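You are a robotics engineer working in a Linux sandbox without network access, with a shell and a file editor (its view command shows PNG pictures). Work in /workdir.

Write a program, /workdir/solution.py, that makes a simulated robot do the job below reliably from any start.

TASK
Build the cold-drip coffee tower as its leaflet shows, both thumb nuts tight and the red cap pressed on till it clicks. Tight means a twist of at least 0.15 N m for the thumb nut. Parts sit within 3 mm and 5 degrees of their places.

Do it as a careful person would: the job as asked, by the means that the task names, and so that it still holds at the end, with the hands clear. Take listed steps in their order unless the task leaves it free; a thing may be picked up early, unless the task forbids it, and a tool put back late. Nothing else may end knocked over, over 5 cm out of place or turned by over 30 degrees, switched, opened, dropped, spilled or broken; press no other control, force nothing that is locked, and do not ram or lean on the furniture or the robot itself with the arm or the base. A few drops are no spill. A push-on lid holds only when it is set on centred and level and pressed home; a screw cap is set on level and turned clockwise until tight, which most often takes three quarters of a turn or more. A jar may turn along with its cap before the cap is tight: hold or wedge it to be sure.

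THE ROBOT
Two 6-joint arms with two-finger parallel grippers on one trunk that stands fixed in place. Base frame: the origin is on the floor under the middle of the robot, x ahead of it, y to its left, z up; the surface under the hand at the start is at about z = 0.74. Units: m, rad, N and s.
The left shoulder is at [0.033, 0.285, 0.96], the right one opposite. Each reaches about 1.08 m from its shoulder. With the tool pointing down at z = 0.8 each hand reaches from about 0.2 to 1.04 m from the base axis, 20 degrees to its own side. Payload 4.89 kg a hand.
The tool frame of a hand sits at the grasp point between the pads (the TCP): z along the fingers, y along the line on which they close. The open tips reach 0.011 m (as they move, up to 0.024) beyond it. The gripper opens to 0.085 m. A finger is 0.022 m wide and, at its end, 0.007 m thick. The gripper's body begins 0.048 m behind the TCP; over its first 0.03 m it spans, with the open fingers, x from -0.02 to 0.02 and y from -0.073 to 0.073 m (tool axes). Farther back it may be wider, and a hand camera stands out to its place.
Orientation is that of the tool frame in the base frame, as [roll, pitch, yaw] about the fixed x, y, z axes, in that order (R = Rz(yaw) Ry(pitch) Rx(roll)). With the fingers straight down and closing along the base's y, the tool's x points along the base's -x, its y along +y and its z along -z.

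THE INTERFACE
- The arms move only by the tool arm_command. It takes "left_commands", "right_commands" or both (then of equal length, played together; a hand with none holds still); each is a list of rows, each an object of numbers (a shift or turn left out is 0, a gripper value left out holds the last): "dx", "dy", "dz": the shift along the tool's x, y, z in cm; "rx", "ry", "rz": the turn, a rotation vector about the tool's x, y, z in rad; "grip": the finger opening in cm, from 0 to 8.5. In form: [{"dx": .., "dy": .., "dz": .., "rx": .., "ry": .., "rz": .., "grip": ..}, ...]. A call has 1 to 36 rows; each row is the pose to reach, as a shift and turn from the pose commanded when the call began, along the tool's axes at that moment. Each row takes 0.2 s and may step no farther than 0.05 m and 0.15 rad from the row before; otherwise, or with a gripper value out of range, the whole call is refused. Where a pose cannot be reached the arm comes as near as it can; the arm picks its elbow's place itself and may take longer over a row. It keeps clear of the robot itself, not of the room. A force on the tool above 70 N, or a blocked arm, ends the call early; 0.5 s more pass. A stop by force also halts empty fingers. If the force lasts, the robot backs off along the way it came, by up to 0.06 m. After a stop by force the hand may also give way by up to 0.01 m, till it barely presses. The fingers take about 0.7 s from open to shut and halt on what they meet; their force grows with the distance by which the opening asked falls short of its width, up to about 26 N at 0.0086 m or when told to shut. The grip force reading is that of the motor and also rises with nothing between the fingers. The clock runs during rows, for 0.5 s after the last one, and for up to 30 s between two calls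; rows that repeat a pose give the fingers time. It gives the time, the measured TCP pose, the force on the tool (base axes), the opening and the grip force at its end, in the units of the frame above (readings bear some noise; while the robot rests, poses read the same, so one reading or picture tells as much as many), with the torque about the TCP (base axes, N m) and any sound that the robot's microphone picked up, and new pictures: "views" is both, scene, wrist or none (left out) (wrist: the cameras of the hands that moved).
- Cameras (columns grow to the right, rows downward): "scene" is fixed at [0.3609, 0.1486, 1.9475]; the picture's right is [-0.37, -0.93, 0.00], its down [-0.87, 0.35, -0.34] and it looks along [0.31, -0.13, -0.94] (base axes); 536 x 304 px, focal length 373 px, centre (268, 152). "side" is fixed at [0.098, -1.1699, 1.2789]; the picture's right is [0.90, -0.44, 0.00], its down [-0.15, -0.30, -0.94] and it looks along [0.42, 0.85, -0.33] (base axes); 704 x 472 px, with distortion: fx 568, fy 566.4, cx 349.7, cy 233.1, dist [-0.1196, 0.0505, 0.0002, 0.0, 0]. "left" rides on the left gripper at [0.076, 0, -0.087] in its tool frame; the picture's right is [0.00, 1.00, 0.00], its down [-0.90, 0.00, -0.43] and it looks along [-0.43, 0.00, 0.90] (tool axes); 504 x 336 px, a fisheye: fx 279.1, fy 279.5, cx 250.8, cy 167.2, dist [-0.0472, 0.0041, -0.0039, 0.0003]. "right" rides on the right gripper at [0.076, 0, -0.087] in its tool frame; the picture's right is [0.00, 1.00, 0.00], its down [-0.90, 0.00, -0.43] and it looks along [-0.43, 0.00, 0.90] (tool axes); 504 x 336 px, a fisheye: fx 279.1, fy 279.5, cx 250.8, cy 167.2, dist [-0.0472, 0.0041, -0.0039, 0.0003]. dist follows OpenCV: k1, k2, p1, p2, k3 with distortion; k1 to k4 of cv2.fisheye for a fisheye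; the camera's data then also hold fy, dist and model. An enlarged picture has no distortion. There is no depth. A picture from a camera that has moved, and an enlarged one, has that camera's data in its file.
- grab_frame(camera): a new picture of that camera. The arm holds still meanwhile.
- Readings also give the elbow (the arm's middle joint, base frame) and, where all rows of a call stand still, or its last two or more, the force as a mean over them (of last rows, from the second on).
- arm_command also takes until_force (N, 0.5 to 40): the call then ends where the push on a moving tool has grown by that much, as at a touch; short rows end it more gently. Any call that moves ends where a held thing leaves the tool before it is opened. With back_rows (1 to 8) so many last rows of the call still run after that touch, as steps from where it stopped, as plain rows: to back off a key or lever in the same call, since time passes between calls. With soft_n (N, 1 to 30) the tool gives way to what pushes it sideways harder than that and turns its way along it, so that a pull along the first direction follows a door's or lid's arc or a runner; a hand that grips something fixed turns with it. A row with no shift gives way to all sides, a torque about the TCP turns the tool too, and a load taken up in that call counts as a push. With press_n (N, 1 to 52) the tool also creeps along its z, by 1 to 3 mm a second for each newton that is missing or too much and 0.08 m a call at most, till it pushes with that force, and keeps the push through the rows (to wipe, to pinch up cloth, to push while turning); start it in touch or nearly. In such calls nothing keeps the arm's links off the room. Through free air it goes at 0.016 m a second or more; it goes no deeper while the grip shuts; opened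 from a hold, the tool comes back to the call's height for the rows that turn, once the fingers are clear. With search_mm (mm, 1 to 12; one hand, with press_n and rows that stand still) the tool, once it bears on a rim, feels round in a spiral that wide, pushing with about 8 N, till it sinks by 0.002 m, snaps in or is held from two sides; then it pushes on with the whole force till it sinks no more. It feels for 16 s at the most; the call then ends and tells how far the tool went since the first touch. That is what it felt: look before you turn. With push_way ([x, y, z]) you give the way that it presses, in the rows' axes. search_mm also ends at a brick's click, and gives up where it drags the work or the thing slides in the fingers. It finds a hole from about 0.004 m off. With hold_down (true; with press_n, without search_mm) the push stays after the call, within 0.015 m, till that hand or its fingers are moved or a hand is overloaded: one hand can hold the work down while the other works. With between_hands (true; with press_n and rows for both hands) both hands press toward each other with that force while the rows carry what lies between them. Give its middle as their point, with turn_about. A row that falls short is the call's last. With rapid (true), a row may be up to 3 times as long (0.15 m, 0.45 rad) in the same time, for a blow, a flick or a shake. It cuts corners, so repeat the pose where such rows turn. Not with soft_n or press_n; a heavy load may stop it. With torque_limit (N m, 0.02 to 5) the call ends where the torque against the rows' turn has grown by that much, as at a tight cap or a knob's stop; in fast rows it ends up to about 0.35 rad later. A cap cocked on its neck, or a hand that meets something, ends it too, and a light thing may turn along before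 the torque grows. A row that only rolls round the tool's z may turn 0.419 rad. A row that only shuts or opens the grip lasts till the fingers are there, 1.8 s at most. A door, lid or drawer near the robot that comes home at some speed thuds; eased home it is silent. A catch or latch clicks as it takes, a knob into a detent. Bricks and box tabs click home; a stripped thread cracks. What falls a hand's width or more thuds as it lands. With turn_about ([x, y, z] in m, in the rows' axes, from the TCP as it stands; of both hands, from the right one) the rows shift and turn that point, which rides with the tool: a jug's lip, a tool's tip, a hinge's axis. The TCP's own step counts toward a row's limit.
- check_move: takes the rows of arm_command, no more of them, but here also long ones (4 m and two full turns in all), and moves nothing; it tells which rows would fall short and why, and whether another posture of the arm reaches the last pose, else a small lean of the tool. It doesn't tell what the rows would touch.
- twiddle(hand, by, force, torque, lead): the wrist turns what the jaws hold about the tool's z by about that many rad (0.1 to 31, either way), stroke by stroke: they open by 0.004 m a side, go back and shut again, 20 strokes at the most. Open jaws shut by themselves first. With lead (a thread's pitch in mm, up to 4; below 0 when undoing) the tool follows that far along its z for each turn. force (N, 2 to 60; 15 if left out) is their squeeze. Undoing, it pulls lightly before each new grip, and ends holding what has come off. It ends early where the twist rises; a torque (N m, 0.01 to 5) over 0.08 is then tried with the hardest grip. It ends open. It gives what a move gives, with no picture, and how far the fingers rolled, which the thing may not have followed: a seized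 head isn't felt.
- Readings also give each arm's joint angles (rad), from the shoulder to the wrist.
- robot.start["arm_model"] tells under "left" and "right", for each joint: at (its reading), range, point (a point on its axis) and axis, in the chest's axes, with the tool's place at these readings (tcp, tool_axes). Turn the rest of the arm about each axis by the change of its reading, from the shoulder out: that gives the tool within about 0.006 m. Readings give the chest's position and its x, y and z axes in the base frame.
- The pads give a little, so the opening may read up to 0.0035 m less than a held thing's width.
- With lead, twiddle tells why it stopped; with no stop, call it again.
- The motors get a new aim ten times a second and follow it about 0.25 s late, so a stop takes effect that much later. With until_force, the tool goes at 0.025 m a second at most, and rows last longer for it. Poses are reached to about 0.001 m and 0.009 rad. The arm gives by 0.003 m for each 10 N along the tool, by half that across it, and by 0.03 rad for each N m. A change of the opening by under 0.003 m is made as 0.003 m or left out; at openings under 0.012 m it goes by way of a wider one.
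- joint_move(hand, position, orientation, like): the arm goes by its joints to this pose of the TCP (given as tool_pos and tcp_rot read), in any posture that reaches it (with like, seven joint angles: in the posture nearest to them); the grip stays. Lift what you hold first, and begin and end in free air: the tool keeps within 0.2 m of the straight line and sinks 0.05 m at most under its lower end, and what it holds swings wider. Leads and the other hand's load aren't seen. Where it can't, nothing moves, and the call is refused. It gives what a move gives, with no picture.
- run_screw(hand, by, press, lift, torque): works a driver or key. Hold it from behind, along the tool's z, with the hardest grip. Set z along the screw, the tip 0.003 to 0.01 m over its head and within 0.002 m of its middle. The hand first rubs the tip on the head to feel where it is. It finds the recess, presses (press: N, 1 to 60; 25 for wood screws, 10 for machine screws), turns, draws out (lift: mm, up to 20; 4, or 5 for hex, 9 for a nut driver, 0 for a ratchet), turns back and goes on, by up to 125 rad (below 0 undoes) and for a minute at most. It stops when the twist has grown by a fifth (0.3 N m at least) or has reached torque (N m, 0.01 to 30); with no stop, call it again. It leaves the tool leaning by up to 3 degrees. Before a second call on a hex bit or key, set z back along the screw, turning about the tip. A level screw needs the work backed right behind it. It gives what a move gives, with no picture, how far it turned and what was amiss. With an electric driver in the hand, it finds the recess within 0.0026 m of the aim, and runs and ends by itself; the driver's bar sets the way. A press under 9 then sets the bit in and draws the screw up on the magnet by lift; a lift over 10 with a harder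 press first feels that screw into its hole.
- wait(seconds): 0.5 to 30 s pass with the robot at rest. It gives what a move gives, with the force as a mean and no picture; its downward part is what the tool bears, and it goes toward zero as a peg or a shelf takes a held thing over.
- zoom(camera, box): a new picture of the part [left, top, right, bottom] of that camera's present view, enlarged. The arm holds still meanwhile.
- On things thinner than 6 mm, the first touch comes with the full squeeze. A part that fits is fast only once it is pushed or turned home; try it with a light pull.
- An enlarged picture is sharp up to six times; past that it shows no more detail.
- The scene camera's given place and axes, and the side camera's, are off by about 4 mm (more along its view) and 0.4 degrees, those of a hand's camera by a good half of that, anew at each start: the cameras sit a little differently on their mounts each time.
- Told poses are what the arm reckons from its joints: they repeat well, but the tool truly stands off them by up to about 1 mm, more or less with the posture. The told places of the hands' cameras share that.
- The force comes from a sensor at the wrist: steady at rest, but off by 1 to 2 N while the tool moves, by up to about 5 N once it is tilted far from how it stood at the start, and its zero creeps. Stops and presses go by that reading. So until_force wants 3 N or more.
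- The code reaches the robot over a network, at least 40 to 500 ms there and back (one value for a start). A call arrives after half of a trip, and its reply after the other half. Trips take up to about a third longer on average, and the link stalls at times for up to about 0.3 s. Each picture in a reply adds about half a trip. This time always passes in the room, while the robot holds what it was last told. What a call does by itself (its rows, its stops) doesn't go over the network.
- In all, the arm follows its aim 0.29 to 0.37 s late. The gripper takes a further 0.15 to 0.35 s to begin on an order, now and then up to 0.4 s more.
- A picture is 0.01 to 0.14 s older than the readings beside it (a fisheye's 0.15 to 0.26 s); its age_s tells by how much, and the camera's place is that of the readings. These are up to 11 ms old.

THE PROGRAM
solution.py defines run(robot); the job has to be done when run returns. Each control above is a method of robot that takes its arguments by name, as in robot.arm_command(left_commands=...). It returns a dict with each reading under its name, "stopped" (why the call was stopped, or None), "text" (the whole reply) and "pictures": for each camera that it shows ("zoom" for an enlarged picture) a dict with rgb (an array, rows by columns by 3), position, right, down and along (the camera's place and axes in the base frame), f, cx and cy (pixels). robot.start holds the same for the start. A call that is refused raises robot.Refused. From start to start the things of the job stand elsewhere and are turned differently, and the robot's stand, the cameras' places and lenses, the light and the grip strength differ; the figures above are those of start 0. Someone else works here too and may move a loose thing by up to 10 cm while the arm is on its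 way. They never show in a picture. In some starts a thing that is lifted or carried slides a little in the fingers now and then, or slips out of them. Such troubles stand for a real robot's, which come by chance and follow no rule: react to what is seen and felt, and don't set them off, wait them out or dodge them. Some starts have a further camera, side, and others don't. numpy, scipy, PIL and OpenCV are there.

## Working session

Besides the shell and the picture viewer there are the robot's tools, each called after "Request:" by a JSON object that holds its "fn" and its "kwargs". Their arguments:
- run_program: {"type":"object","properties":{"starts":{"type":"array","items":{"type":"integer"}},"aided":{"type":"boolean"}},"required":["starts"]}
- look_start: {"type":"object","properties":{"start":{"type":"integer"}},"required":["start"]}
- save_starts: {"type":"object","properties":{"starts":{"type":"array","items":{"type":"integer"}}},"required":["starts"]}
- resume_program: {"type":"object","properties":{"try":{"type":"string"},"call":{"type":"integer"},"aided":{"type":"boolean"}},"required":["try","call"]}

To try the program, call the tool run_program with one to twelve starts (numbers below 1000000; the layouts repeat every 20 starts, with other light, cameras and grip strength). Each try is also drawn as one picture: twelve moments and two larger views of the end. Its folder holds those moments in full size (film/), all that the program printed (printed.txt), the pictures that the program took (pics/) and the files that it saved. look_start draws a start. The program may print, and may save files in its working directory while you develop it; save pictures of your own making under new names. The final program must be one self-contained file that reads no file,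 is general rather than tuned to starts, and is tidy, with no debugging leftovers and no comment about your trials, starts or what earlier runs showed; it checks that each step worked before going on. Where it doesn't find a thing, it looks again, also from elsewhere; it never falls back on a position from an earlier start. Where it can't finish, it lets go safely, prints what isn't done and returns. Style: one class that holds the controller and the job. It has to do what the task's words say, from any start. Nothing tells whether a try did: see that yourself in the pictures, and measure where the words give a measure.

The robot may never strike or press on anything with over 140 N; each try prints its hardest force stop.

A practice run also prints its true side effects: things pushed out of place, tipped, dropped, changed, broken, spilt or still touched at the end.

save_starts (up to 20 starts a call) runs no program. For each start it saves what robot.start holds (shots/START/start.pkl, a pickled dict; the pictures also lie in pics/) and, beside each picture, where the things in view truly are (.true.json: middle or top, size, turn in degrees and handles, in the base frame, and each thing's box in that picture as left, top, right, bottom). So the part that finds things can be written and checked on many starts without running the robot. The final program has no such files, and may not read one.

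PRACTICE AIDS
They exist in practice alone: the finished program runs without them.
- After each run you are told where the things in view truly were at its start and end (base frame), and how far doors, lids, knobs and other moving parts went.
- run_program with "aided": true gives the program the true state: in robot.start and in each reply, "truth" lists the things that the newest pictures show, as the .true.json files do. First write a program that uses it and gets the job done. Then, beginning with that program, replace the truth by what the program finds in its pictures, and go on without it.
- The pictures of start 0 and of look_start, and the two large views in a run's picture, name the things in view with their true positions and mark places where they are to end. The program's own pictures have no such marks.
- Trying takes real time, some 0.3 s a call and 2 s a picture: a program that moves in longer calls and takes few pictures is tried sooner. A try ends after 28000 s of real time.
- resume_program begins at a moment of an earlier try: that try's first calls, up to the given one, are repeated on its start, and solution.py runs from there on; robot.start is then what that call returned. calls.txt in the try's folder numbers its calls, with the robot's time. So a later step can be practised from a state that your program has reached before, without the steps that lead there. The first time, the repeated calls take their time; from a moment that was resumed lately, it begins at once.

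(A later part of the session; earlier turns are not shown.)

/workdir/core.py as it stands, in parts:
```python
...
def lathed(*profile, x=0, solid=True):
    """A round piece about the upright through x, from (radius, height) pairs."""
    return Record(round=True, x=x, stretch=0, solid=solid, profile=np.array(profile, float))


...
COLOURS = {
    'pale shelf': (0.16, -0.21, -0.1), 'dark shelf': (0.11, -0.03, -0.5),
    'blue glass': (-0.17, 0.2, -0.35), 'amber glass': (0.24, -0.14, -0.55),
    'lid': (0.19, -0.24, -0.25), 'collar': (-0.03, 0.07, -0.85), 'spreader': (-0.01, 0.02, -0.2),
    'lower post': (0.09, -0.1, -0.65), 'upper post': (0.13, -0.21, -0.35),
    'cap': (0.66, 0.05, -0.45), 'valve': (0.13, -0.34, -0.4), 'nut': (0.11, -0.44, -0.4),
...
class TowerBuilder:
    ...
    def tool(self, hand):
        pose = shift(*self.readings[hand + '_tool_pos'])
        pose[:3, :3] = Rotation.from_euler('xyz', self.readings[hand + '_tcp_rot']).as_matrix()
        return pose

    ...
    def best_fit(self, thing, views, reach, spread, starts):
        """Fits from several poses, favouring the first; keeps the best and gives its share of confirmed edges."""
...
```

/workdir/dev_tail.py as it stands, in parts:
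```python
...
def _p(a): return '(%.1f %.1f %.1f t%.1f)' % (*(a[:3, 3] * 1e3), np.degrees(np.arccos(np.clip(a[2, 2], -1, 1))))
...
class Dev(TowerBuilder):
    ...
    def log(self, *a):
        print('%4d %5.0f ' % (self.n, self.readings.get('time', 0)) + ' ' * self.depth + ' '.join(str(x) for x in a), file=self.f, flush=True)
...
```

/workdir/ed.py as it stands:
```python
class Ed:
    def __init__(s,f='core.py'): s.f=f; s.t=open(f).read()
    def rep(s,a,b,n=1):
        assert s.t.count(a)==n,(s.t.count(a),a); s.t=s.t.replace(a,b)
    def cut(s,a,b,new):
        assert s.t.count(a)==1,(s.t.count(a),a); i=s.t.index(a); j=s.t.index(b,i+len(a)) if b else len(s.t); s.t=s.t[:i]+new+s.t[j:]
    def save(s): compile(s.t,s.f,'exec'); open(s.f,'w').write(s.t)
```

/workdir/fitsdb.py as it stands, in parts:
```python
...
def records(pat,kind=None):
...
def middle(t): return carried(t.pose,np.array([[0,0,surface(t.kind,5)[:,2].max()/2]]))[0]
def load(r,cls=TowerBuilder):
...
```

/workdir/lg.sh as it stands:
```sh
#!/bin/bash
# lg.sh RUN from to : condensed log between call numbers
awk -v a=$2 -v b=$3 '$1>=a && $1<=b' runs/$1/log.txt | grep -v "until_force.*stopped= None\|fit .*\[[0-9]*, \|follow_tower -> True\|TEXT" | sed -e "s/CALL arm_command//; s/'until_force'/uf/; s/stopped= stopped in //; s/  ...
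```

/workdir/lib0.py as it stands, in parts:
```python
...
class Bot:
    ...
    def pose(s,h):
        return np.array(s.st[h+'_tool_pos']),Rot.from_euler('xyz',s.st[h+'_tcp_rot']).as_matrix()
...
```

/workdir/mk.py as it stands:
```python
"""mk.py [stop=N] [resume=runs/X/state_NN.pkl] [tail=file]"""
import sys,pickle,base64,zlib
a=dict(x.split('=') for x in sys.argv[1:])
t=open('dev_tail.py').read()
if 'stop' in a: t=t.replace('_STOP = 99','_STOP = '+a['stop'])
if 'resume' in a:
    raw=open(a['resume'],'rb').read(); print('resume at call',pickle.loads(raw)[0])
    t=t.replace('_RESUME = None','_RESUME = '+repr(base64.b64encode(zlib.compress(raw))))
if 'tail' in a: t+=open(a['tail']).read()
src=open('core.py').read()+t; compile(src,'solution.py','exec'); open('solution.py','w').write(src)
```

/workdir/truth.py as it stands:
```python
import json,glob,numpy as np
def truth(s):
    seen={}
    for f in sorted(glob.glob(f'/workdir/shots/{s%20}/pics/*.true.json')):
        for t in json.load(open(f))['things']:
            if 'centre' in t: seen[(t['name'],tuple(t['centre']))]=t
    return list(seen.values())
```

View /workdir/pics/a.png

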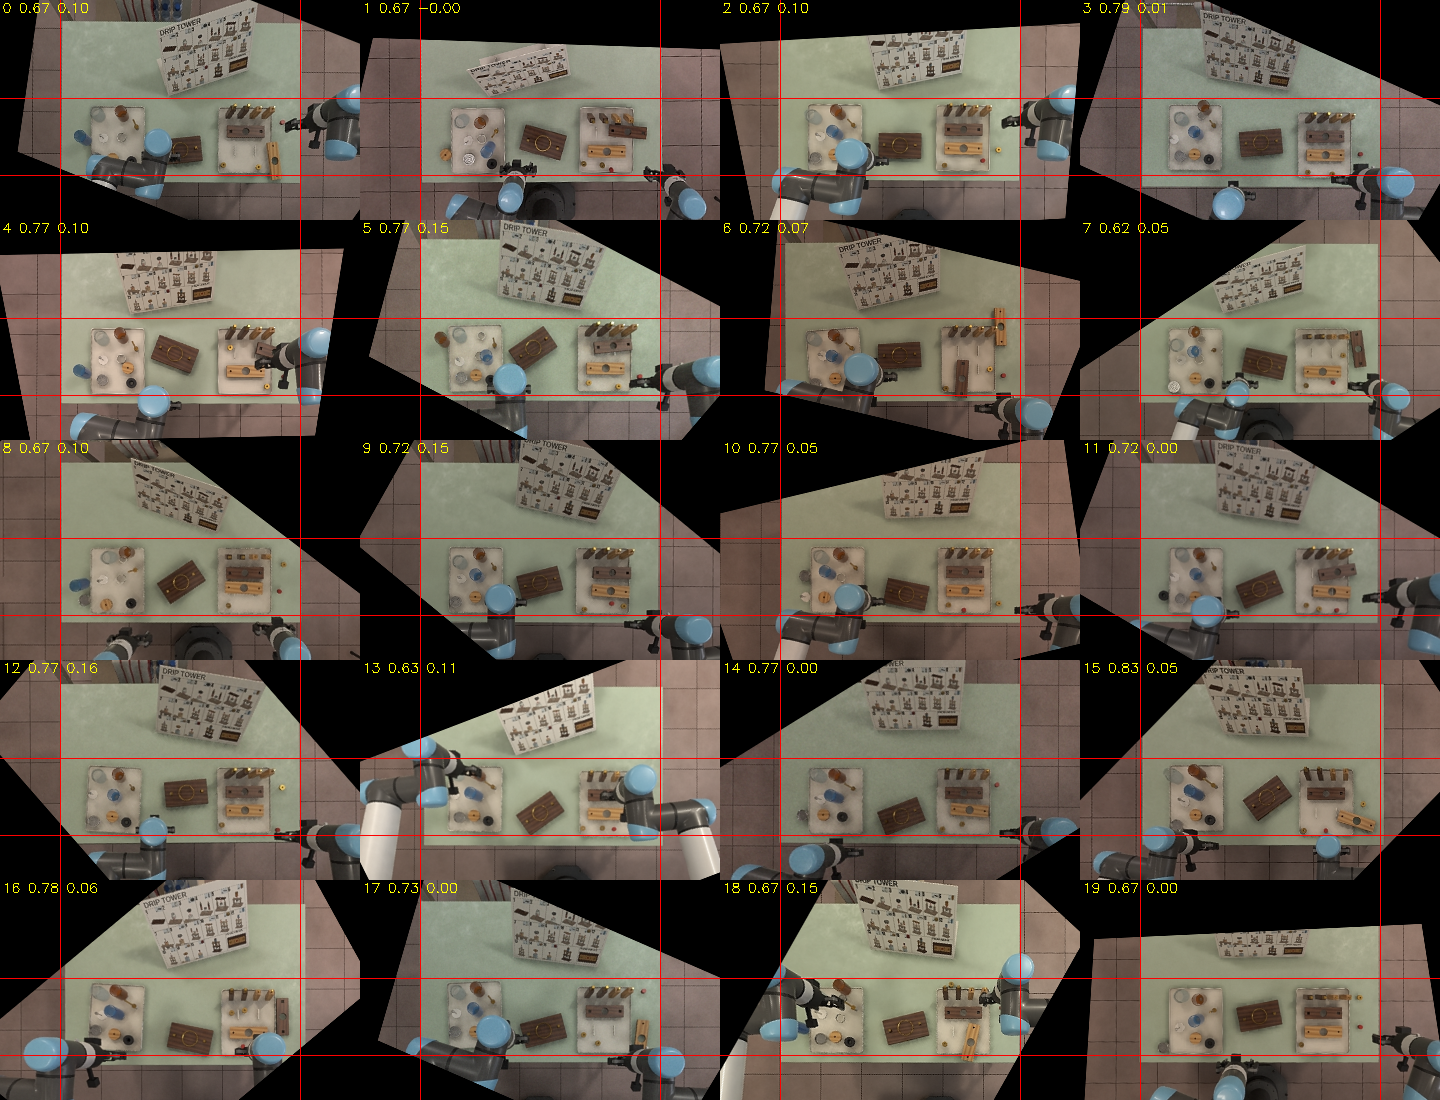

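```bash
cd /workdir && python - <<'E'
from ed import Ed
e=Ed()
e.rep("""    'valve': [lathed((5.4, 0), (5.4, 29), (11, 29), (11, 32.8), (4, 32.8), (4, 128.3), (2.8, 129.7))],""",
"""    'valve': [lathed((2.9, 0), (5.3, 1.9), (5.3, 28.4), (10.9, 28.4), (10.9, 33), (4, 33), (4, 128.7), (2.8, 130))],""")
e.save()
E
cat > bench.py <<'E'
"""bench.py pattern out : refit recorded views from their prior"""
from fitsdb import *
import collections, multiprocessing as mp
def one(r):
    b,v,t,tr=load(r)
    if not tr: return None
    old=(middle(t)-tr['centre'])*1e3; t.pose=r['before']
    q=b.best_fit(t,[v],.006,(.002,.035),[t.pose]); new=(middle(t)-tr['centre'])*1e3
    return dict(kind=r['kind'],run=r['run'],n=r['n'],q=q,q0=r['q'],old=old,new=new,held=r['held'],placed=r['placed'],tilt=tr['tilt'],t=np.degrees(np.arccos(np.clip(t.pose[2,2],-1,1))))
if __name__=='__main__':
    R=[r for r in records(sys.argv[1]) if r['kind']!='base']
    with mp.Pool(2) as p: out=[x for x in p.map(one,R,20) if x]
    pickle.dump(out,open('bench.pkl','wb'))
    for k in COLOURS:
        X=[x for x in out if x['kind']==k]
        if not X: continue
        f=lambda key,sl:np.percentile([np.linalg.norm(x[key][sl]) for x in X],[50,95,100]).round(1)
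        print('%-12s %3d q0'%(k,len(X)),np.percentile([x['q0'] for x in X],[0,5,50]),'q',np.percentile([x['q'] for x in X],[0,5,50]),'xy',f('old',slice(2)),f('new',slice(2)),'z',f('old',slice(2,3)),f('new',slice(2,3)),'tilt',np.percentile([abs(x['t']-x['tilt']) for x in X],[50,95,100]).round(1))
E
time OMP_NUM_THREADS=1 python bench.py "021 022"
```

```text
pale shelf   114 q0 [0.87 0.89 0.96] q [0.87 0.9  0.96] xy [0.8 1.5 2.7] [0.8 1.5 2.8] z [0.3 0.8 1.4] [0.3 0.8 1.6] tilt [  0.1  63.7 180. ]
dark shelf   141 q0 [0.59 0.86 0.93] q [0.41 0.87 0.93] xy [0.8 1.7 5.5] [0.8 1.7 2.4] z [0.4 1.8 2. ] [0.4 1.9 7.9] tilt [0.3 1.1 4.9]
blue glass    58 q0 [0.93 0.94 0.98] q [0.46 0.93 0.98] xy [0.8 1.4 1.7] [0.8 1.5 3.4] z [0.3 0.6 0.9] [0.3 0.8 5.3] tilt [0.1 0.3 0.6]
amber glass   97 q0 [0.85 0.89 0.96] q [0.9  0.92 0.97] xy [0.7 1.3 1.8] [0.6 1.3 1.8] z [0.2 0.7 1.3] [0.2 0.7 1.3] tilt [0.2 0.3 0.5]
lid           37 q0 [0.85 0.86 0.91] q [0.85 0.86 0.91] xy [0.7 1.3 1.8] [0.7 1.3 1.8] z [0.2 0.6 0.9] [0.2 0.6 0.9] tilt [0.2 0.5 0.8]
collar        97 q0 [0.77 0.79 0.9 ] q [0.31 0.75 0.89] xy [1.  3.2 3.8] [1.  3.3 3.7] z [0.5 3.1 3.2] [ 0.5  3.2 10.7] tilt [0.2 1.9 2.7]
spreader      72 q0 [0.67 0.73 0.77] q [0.68 0.72 0.77] xy [0.7 1.4 1.7] [0.7 1.3 1.5] z [0.3 0.9 1.2] [0.4 0.9 1. ] tilt [0.6 1.1 1.2]
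lower post   221 q0 [0.32 0.84 0.96] q [0.41 0.88 0.96] xy [1.1 2.  5.7] [1.  2.  5.7] z [0.4 1.  1.7] [0.4 1.3 3.3] tilt [0.2 0.7 1.7]
upper post   188 q0 [0.34 0.87 0.95] q [0.52 0.87 0.94] xy [1.2 1.9 4.3] [1.1 2.  2.2] z [0.3 1.3 2.6] [0.4 1.6 2. ] tilt [0.2 0.7 1.4]
valve        100 q0 [0.67 0.77 0.88] q [0.63 0.71 0.9 ] xy [1.  3.8 6. ] [0.9 3.2 5.2] z [0.8 4.8 9.1] [0.8 4.  6.5] tilt [0.3 2.5 3.7]
nut          219 q0 [0.57 0.63 0.72] q [0.38 0.65 0.77] xy [1.8 2.7 3.1] [1.4 2.2 4.7] z [1.2 3.1 4.8] [0.6 1.4 5.9] tilt [0.2 0.9 5.5]
filter        75 q0 [0.67 0.84 0.92] q [0.71 0.84 0.92] xy [0.6 1.2 1.9] [0.6 1.2 1.9] z [0.5 0.9 1.2] [0.4 1.  1.2] tilt [0.1 0.4 0.6]
carafe       108 q0 [0.68 0.72 0.78] q [0.65 0.69 0.76] xy [0.6 1.3 1.7] [0.6 1.3 1.7] z [0.3 0.8 1.6] [0.3 0.8 1.6] tilt [0.2 0.3 0.5]
real	1m52.698s
user	3m37.485s
sys	0m2.287s
```

```bash
cd /workdir && python - <<'E'
import pickle,numpy as np
B=pickle.load(open('bench.pkl','rb'))
print([(x['run'],x['n'],x['tilt']) for x in B if x['kind']=='pale shelf' and x['tilt']>20])
print([(x['kind'],x['run'],x['n'],round(x['q'],2),round(x['q0'],2)) for x in B if x['q']<.6])
from truth import truth
for s in range(20): print(s,[(t['name'],t['tilt']) for t in truth(s) if t['tilt']>1],end=' ')
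E
```

```text
[('021_start25', 464, 180), ('021_start25', 469, 180), ('021_start25', 476, 180), ('021_start25', 480, 180), ('021_start25', 486, 180), ('021_start25', 491, 180)]
[('blue glass', '021_start24', 621, np.float32(0.46), 0.96), ('collar', '021_start25', 157, np.float32(0.31), 0.83), ('collar', '021_start25', 163, np.float32(0.43), 0.89), ('collar', '021_start25', 171, np.float32(0.47), 0.97), ('collar', '021_start25', 204, np.float32(0.33), 0.86), ('lower post', '021_start28', 171, np.float32(0.5), 0.48), ('lower post', '021_start28', 172, np.float32(0.41), 0.35), ('lower post', '021_start28', 249, np.float32(0.59), 0.66), ('dark shelf', '021_start28', 275, np.float32(0.41), 0.59), ('upper post', '021_start32', 294, np.float32(0.52), 0.8), ('nut', '021_start36', 431, np.float32(0.38), 0.72), ('nut', '022_start25', 432, np.float32(0.51), 0.73)]
0 [('pale shelf', 14), ('drip spreader', 2)] 1 [('tank lid', 7)] 2 [] 3 [] 4 [('dark shelf', 7)] 5 [('dark shelf', 3)] 6 [('pale shelf', 14)] 7 [('drip spreader', 2)] 8 [('drip spreader', 7)] 9 [] 10 [('drip spreader', 7)] 11 [] 12 [] 13 [] 14 [('drip spreader', 7)] 15 [('pale shelf', 7), ('drip spreader', 2)] 16 [] 17 [] 18 [] 19 [('drip spreader', 7)] 
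```

```bash
cd /workdir && ./lg.sh 022_start35 592 810 200 | grep "plan\|TROUBLE\|put_down\|TOUCH" | cut -c1-140 | head -50
```

```text
 597 1385 put_down -> [('valve', '(989.3 101.7 753.8 t94.4)')] 
 597 1385 plan -> total 16.0 left direct False cost 1.9 grip (-16.6 0.0 72.1 t134.2) open 22 heading -41 
 606 1404 {uf: 4.5} row 7 (left hand): TOUCH (939.9 152.4 764.5 t132.9) F [1. 1.4 0.3] w 23.8 
 606 1404 TROUBLE something is in the way of the fingers ['fetch', 'pick', 'reach_for']
 606 1404 plan -> total 31.4 left direct True cost 1.5 grip (17.1 0.0 138.6 t137.0) open 22 heading 140 
 616 1428 {uf: 4.5} row 6 (left hand): TOUCH (890.1 200.2 763.5 t128.8) F [1.5 1.5 1.7] w 21.5 
 616 1428 TROUBLE something is in the way of the fingers ['fetch', 'pick', 'reach_for']
 616 1428 plan -> total 18.1 left direct False cost 3.7 grip (-18.7 0.0 100.2 t134.2) open 22 heading -41 
 636 1471 {uf: 4.5} row 19 (left hand): TOUCH (810.5 194.5 841.0 t136.5) F [1.6 0.8 0.7] w 8.2 
 638 1474 put_down -> [('valve', '(832.0 194.6 740.0 t0.1)')] 
 638 1474 plan -> total 1.5 left direct True cost 1.0 grip (12.0 0.0 139.5 t151.4) open 22 heading 75 
 641 1480 TROUBLE it is not where it was seen ['fetch', 'pick', 'reach_for', 'look_again']
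 662 1516 plan -> total 22.3 left direct False cost 0.5 grip (-17.1 0.0 69.0 t90.0) open 22 heading 172 cpu 3
 679 1553 {uf: 4.5} row 17 (left hand): TOUCH (868.9 153.3 764.8 t177.2) F [-0.5 1.7 0.4] w 7.4 
 681 1556 put_down -> [('valve', '(868.9 83.5 753.4 t94.2)')] 
 681 1556 plan -> total 16.7 left direct False cost 1.9 grip (-16.6 0.0 72.1 t134.2) open 22 heading -92 
 690 1575 {uf: 4.5} row 7 (left hand): TOUCH (867.9 154.5 764.4 t133.4) F [-1. 1.9 0.4] w 21.5 
 690 1575 TROUBLE something is in the way of the fingers ['fetch', 'pick', 'reach_for']
 690 1575 plan -> total 28.0 left direct False cost 2.3 grip (-23.1 0.0 95.0 t90.0) open 22 heading -93 
 708 1610 {uf: 4.5} row 18 (left hand): TOUCH (920.4 169.5 765.9 t176.2) F [-0.7 1. -1.1] w 7.4 
 710 1613 put_down -> [('valve', '(988.5 101.7 753.1 t93.8)')] 
 710 1613 plan -> total 15.9 left direct False cost 1.9 grip (-16.6 0.0 72.1 t134.2) open 22 heading -41 
 719 1631 {uf: 4.5} row 7 (left hand): TOUCH (939.1 151.6 764.4 t132.7) F [ 0.4 -0.2 1.3] w 20.7 
 719 1631 TROUBLE something is in the way of the fingers ['fetch', 'pick', 'reach_for']
 719 1631 plan -> total 26.1 left direct False cost 2.3 grip (-23.1 0.0 95.0 t90.0) open 22 heading -39 
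 737 1666 {uf: 4.5} row 18 (left hand): TOUCH (772.8 169.1 765.8 t176.2) F [ 0.5 2. -0.7] w 7.4 
 739 1668 put_down -> [('valve', '(841.6 101.6 753.3 t94.0)')] 
 739 1668 plan -> total 16.0 left direct False cost 1.9 grip (-16.6 0.0 72.1 t134.2) open 22 heading -45 
 749 1689 {uf: 4.5} row 7 (left hand): TOUCH (792.2 150.7 764.3 t132.8) F [-0.2 0.6 2. ] w 12.5 
 749 1689 TROUBLE something is in the way of the fingers ['fetch', 'pick', 'reach_for']
```

```bash
cd /workdir && cat > tail_x.py <<'E'


_f0 = Dev.follow
def _f1(self, hand, poses, opening=None, **o):
    if o: return _f0(self, hand, poses, opening, **o)
    for i in range(0, len(poses), 3):
        _f0(self, hand, poses[i:i + 3], opening, views='scene')
        self.log('AT', _p(self.tool(hand)), self.readings[hand + '_wrist_force'], [(t['name'], t['centre']) for t in self.truth if t['name'] in ('pale shelf', 'lower post')])
    if self.n > 310: raise _Stop
Dev.follow = _f1
def _s(self, *a): raise _Stop
Dev.search = _s
E
python mk.py resume=runs/022_start27/state_10.pkl tail=tail_x.py
```

```text
resume at call 288
```

Request:
{"fn": "resume_program", "kwargs": {"try": "runs/022_start27", "call": 288, "aided": true}}

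```text
start 27: the program ran to its end; ended at 604 s after 7 calls; force stops 0; side effects: none; picture: runs/023_start27/film.png
truly, at the start (base frame, m): drip tower base middle [0.606, 0.023, 0.763], turned -102.0 degrees; small carafe middle [0.699, 0.451, 0.784], turned -99.0 degrees; drip collar middle [0.51, 0.295, 0.753], turned -90.0 degrees; lower post middle [0.74, -0.18, 0.815], turned -90.0 degrees; upper post middle [0.74, -0.3, 0.805], turned -90.0 degrees; lower post middle [0.74, -0.24, 0.815], turned -90.0 degrees; upper post middle [0.74, -0.36, 0.805], turned -90.0 degrees; dark shelf middle [0.68, -0.447, 0.746], turned 7.0 degrees; pale shelf middle [0.568, -0.265, 0.758], turned -90.0 degrees; amber grounds glass middle [0.763, 0.358, 0.788], turned -6.0 degrees; stone filter middle [0.625, 0.437, 0.773], turned -90.0 degrees; drip spreader middle [0.494, 0.47, 0.755], turned -23.0 degrees; blue water glass middle [0.67, 0.359, 0.795], turned 69.0 degrees; drip valve middle [0.675, 0.27, 0.809], turned -90.0 degrees; tank lid middle [0.535, 0.365, 0.753], turned -90.0 degrees; thumb nut middle [0.498, -0.185, 0.752], turned -90.0 degrees
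truly, at the end (base frame, m): drip tower base middle [0.606, 0.023, 0.763], turned -102.0 degrees; small carafe middle [0.607, 0.023, 0.802], turned -141.0 degrees; drip collar middle [0.607, 0.023, 0.843], turned -150.0 degrees; lower post middle [0.621, 0.095, 0.833], turned -102.0 degrees; upper post middle [0.621, 0.093, 0.944], turned -102.0 degrees; lower post middle [0.779, -0.155, 0.815], turned -69.0 degrees; upper post middle [0.591, -0.05, 0.824], turned -12.0 degrees; dark shelf middle [0.606, 0.023, 0.873], turned 78.0 degrees; pale shelf middle [0.621, -0.251, 0.758], turned -70.0 degrees; amber grounds glass middle [0.606, 0.022, 0.901], turned -31.0 degrees; stone filter middle [0.607, 0.022, 0.912], turned -141.0 degrees; drip spreader middle [0.606, 0.02, 0.948], turned -82.0 degrees; blue water glass middle [0.67, 0.359, 0.795], turned 69.0 degrees; drip valve middle [0.675, 0.27, 0.809], turned -90.0 degrees; tank lid middle [0.535, 0.365, 0.753], turned -90.0 degrees; thumb nut middle [0.54, -0.222, 0.752], turned -60.0 degrees
steps 10 real 13 [upper post:is not where it was s@295]
```

```bash
cd /workdir && cut -c1-260 runs/023_start27/log.txt
```

```text
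 288   590 === STEP 10 upper post 0
 288   590 plan -> total 29.2 right direct True cost 3.0 grip (-11.8 0.0 105.2 t151.4) open 38 heading 7 
 289   594   CALL arm_command {'views': 'scene'} stopped= None (620.7 93.9 1045.0 t178.7) F [-0.1  0.1 -0.8] T [-0.01, 0.0, -0.01] w 29.1 
 289   594   AT (620.7 93.9 1045.0 t178.7) [-0.1, 0.1, -0.8] [('lower post', [0.621, 0.095, 0.833]), ('lower post', [0.779, -0.155, 0.815]), ('pale shelf', [0.621, -0.251, 0.758])]
 290   596   CALL arm_command {'views': 'scene'} stopped= None (687.3 54.9 1034.8 t174.2) F [-0.6 -0.1  0.1] T [0.0, -0.05, -0.01] w 38.1 
 290   596   AT (687.3 54.9 1034.8 t174.2) [-0.6, -0.1, 0.1] [('lower post', [0.621, 0.095, 0.833]), ('lower post', [0.779, -0.155, 0.815]), ('pale shelf', [0.621, -0.251, 0.758])]
 291   597   CALL arm_command {'views': 'scene'} stopped= None (781.2 -2.8 1035.8 t165.4) F [ 0.9 -0.2  0.4] T [0.02, 0.15, -0.02] w 38.1 
 291   597   AT (781.2 -2.8 1035.8 t165.4) [0.9, -0.2, 0.4] [('lower post', [0.621, 0.095, 0.833]), ('lower post', [0.779, -0.155, 0.815]), ('pale shelf', [0.621, -0.251, 0.758])]
 292   599   CALL arm_command {'views': 'scene'} stopped= None (874.7 -59.2 1037.2 t157.3) F [ 0.8  0.4 -0.5] T [-0.04, 0.07, -0.05] w 38.1 
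 292   599   AT (874.7 -59.2 1037.2 t157.3) [0.8, 0.4, -0.5] [('lower post', [0.621, 0.095, 0.833]), ('lower post', [0.779, -0.155, 0.815]), ('pale shelf', [0.621, -0.251, 0.758])]
 293   601   CALL arm_command {'views': 'scene'} stopped= None (961.7 -114.1 1034.4 t149.9) F [ 0.9  0.1 -0.1] T [0.0, 0.11, -0.04] w 38.1 
 293   601   AT (961.7 -114.1 1034.4 t149.9) [0.9, 0.1, -0.1] [('lower post', [0.621, 0.095, 0.833]), ('lower post', [0.779, -0.155, 0.815]), ('pale shelf', [0.621, -0.251, 0.758])]
 294   603   CALL arm_command {'views': 'scene'} stopped= None (974.5 -119.8 1036.2 t148.3) F [ 0.9 -0.2 -0.7] T [0.03, 0.08, -0.02] w 38.1 
 294   603   AT (974.5 -119.8 1036.2 t148.3) [0.9, -0.2, -0.7] [('lower post', [0.621, 0.095, 0.833]), ('lower post', [0.779, -0.155, 0.815]), ('pale shelf', [0.621, -0.251, 0.758])]
 295   603  fit upper post [295] q0.40 [7.6 -0.4 -2.9|-0.0 -1.7 2.8] (997.0 -143.4 744.1 t13.5) err [401.6 -79.6 -20.1]
 295   603 TROUBLE it is not where it was seen ['fetch', 'pick', 'reach_for', 'look_again']
 295   603 === STEP 10 upper post 1
```

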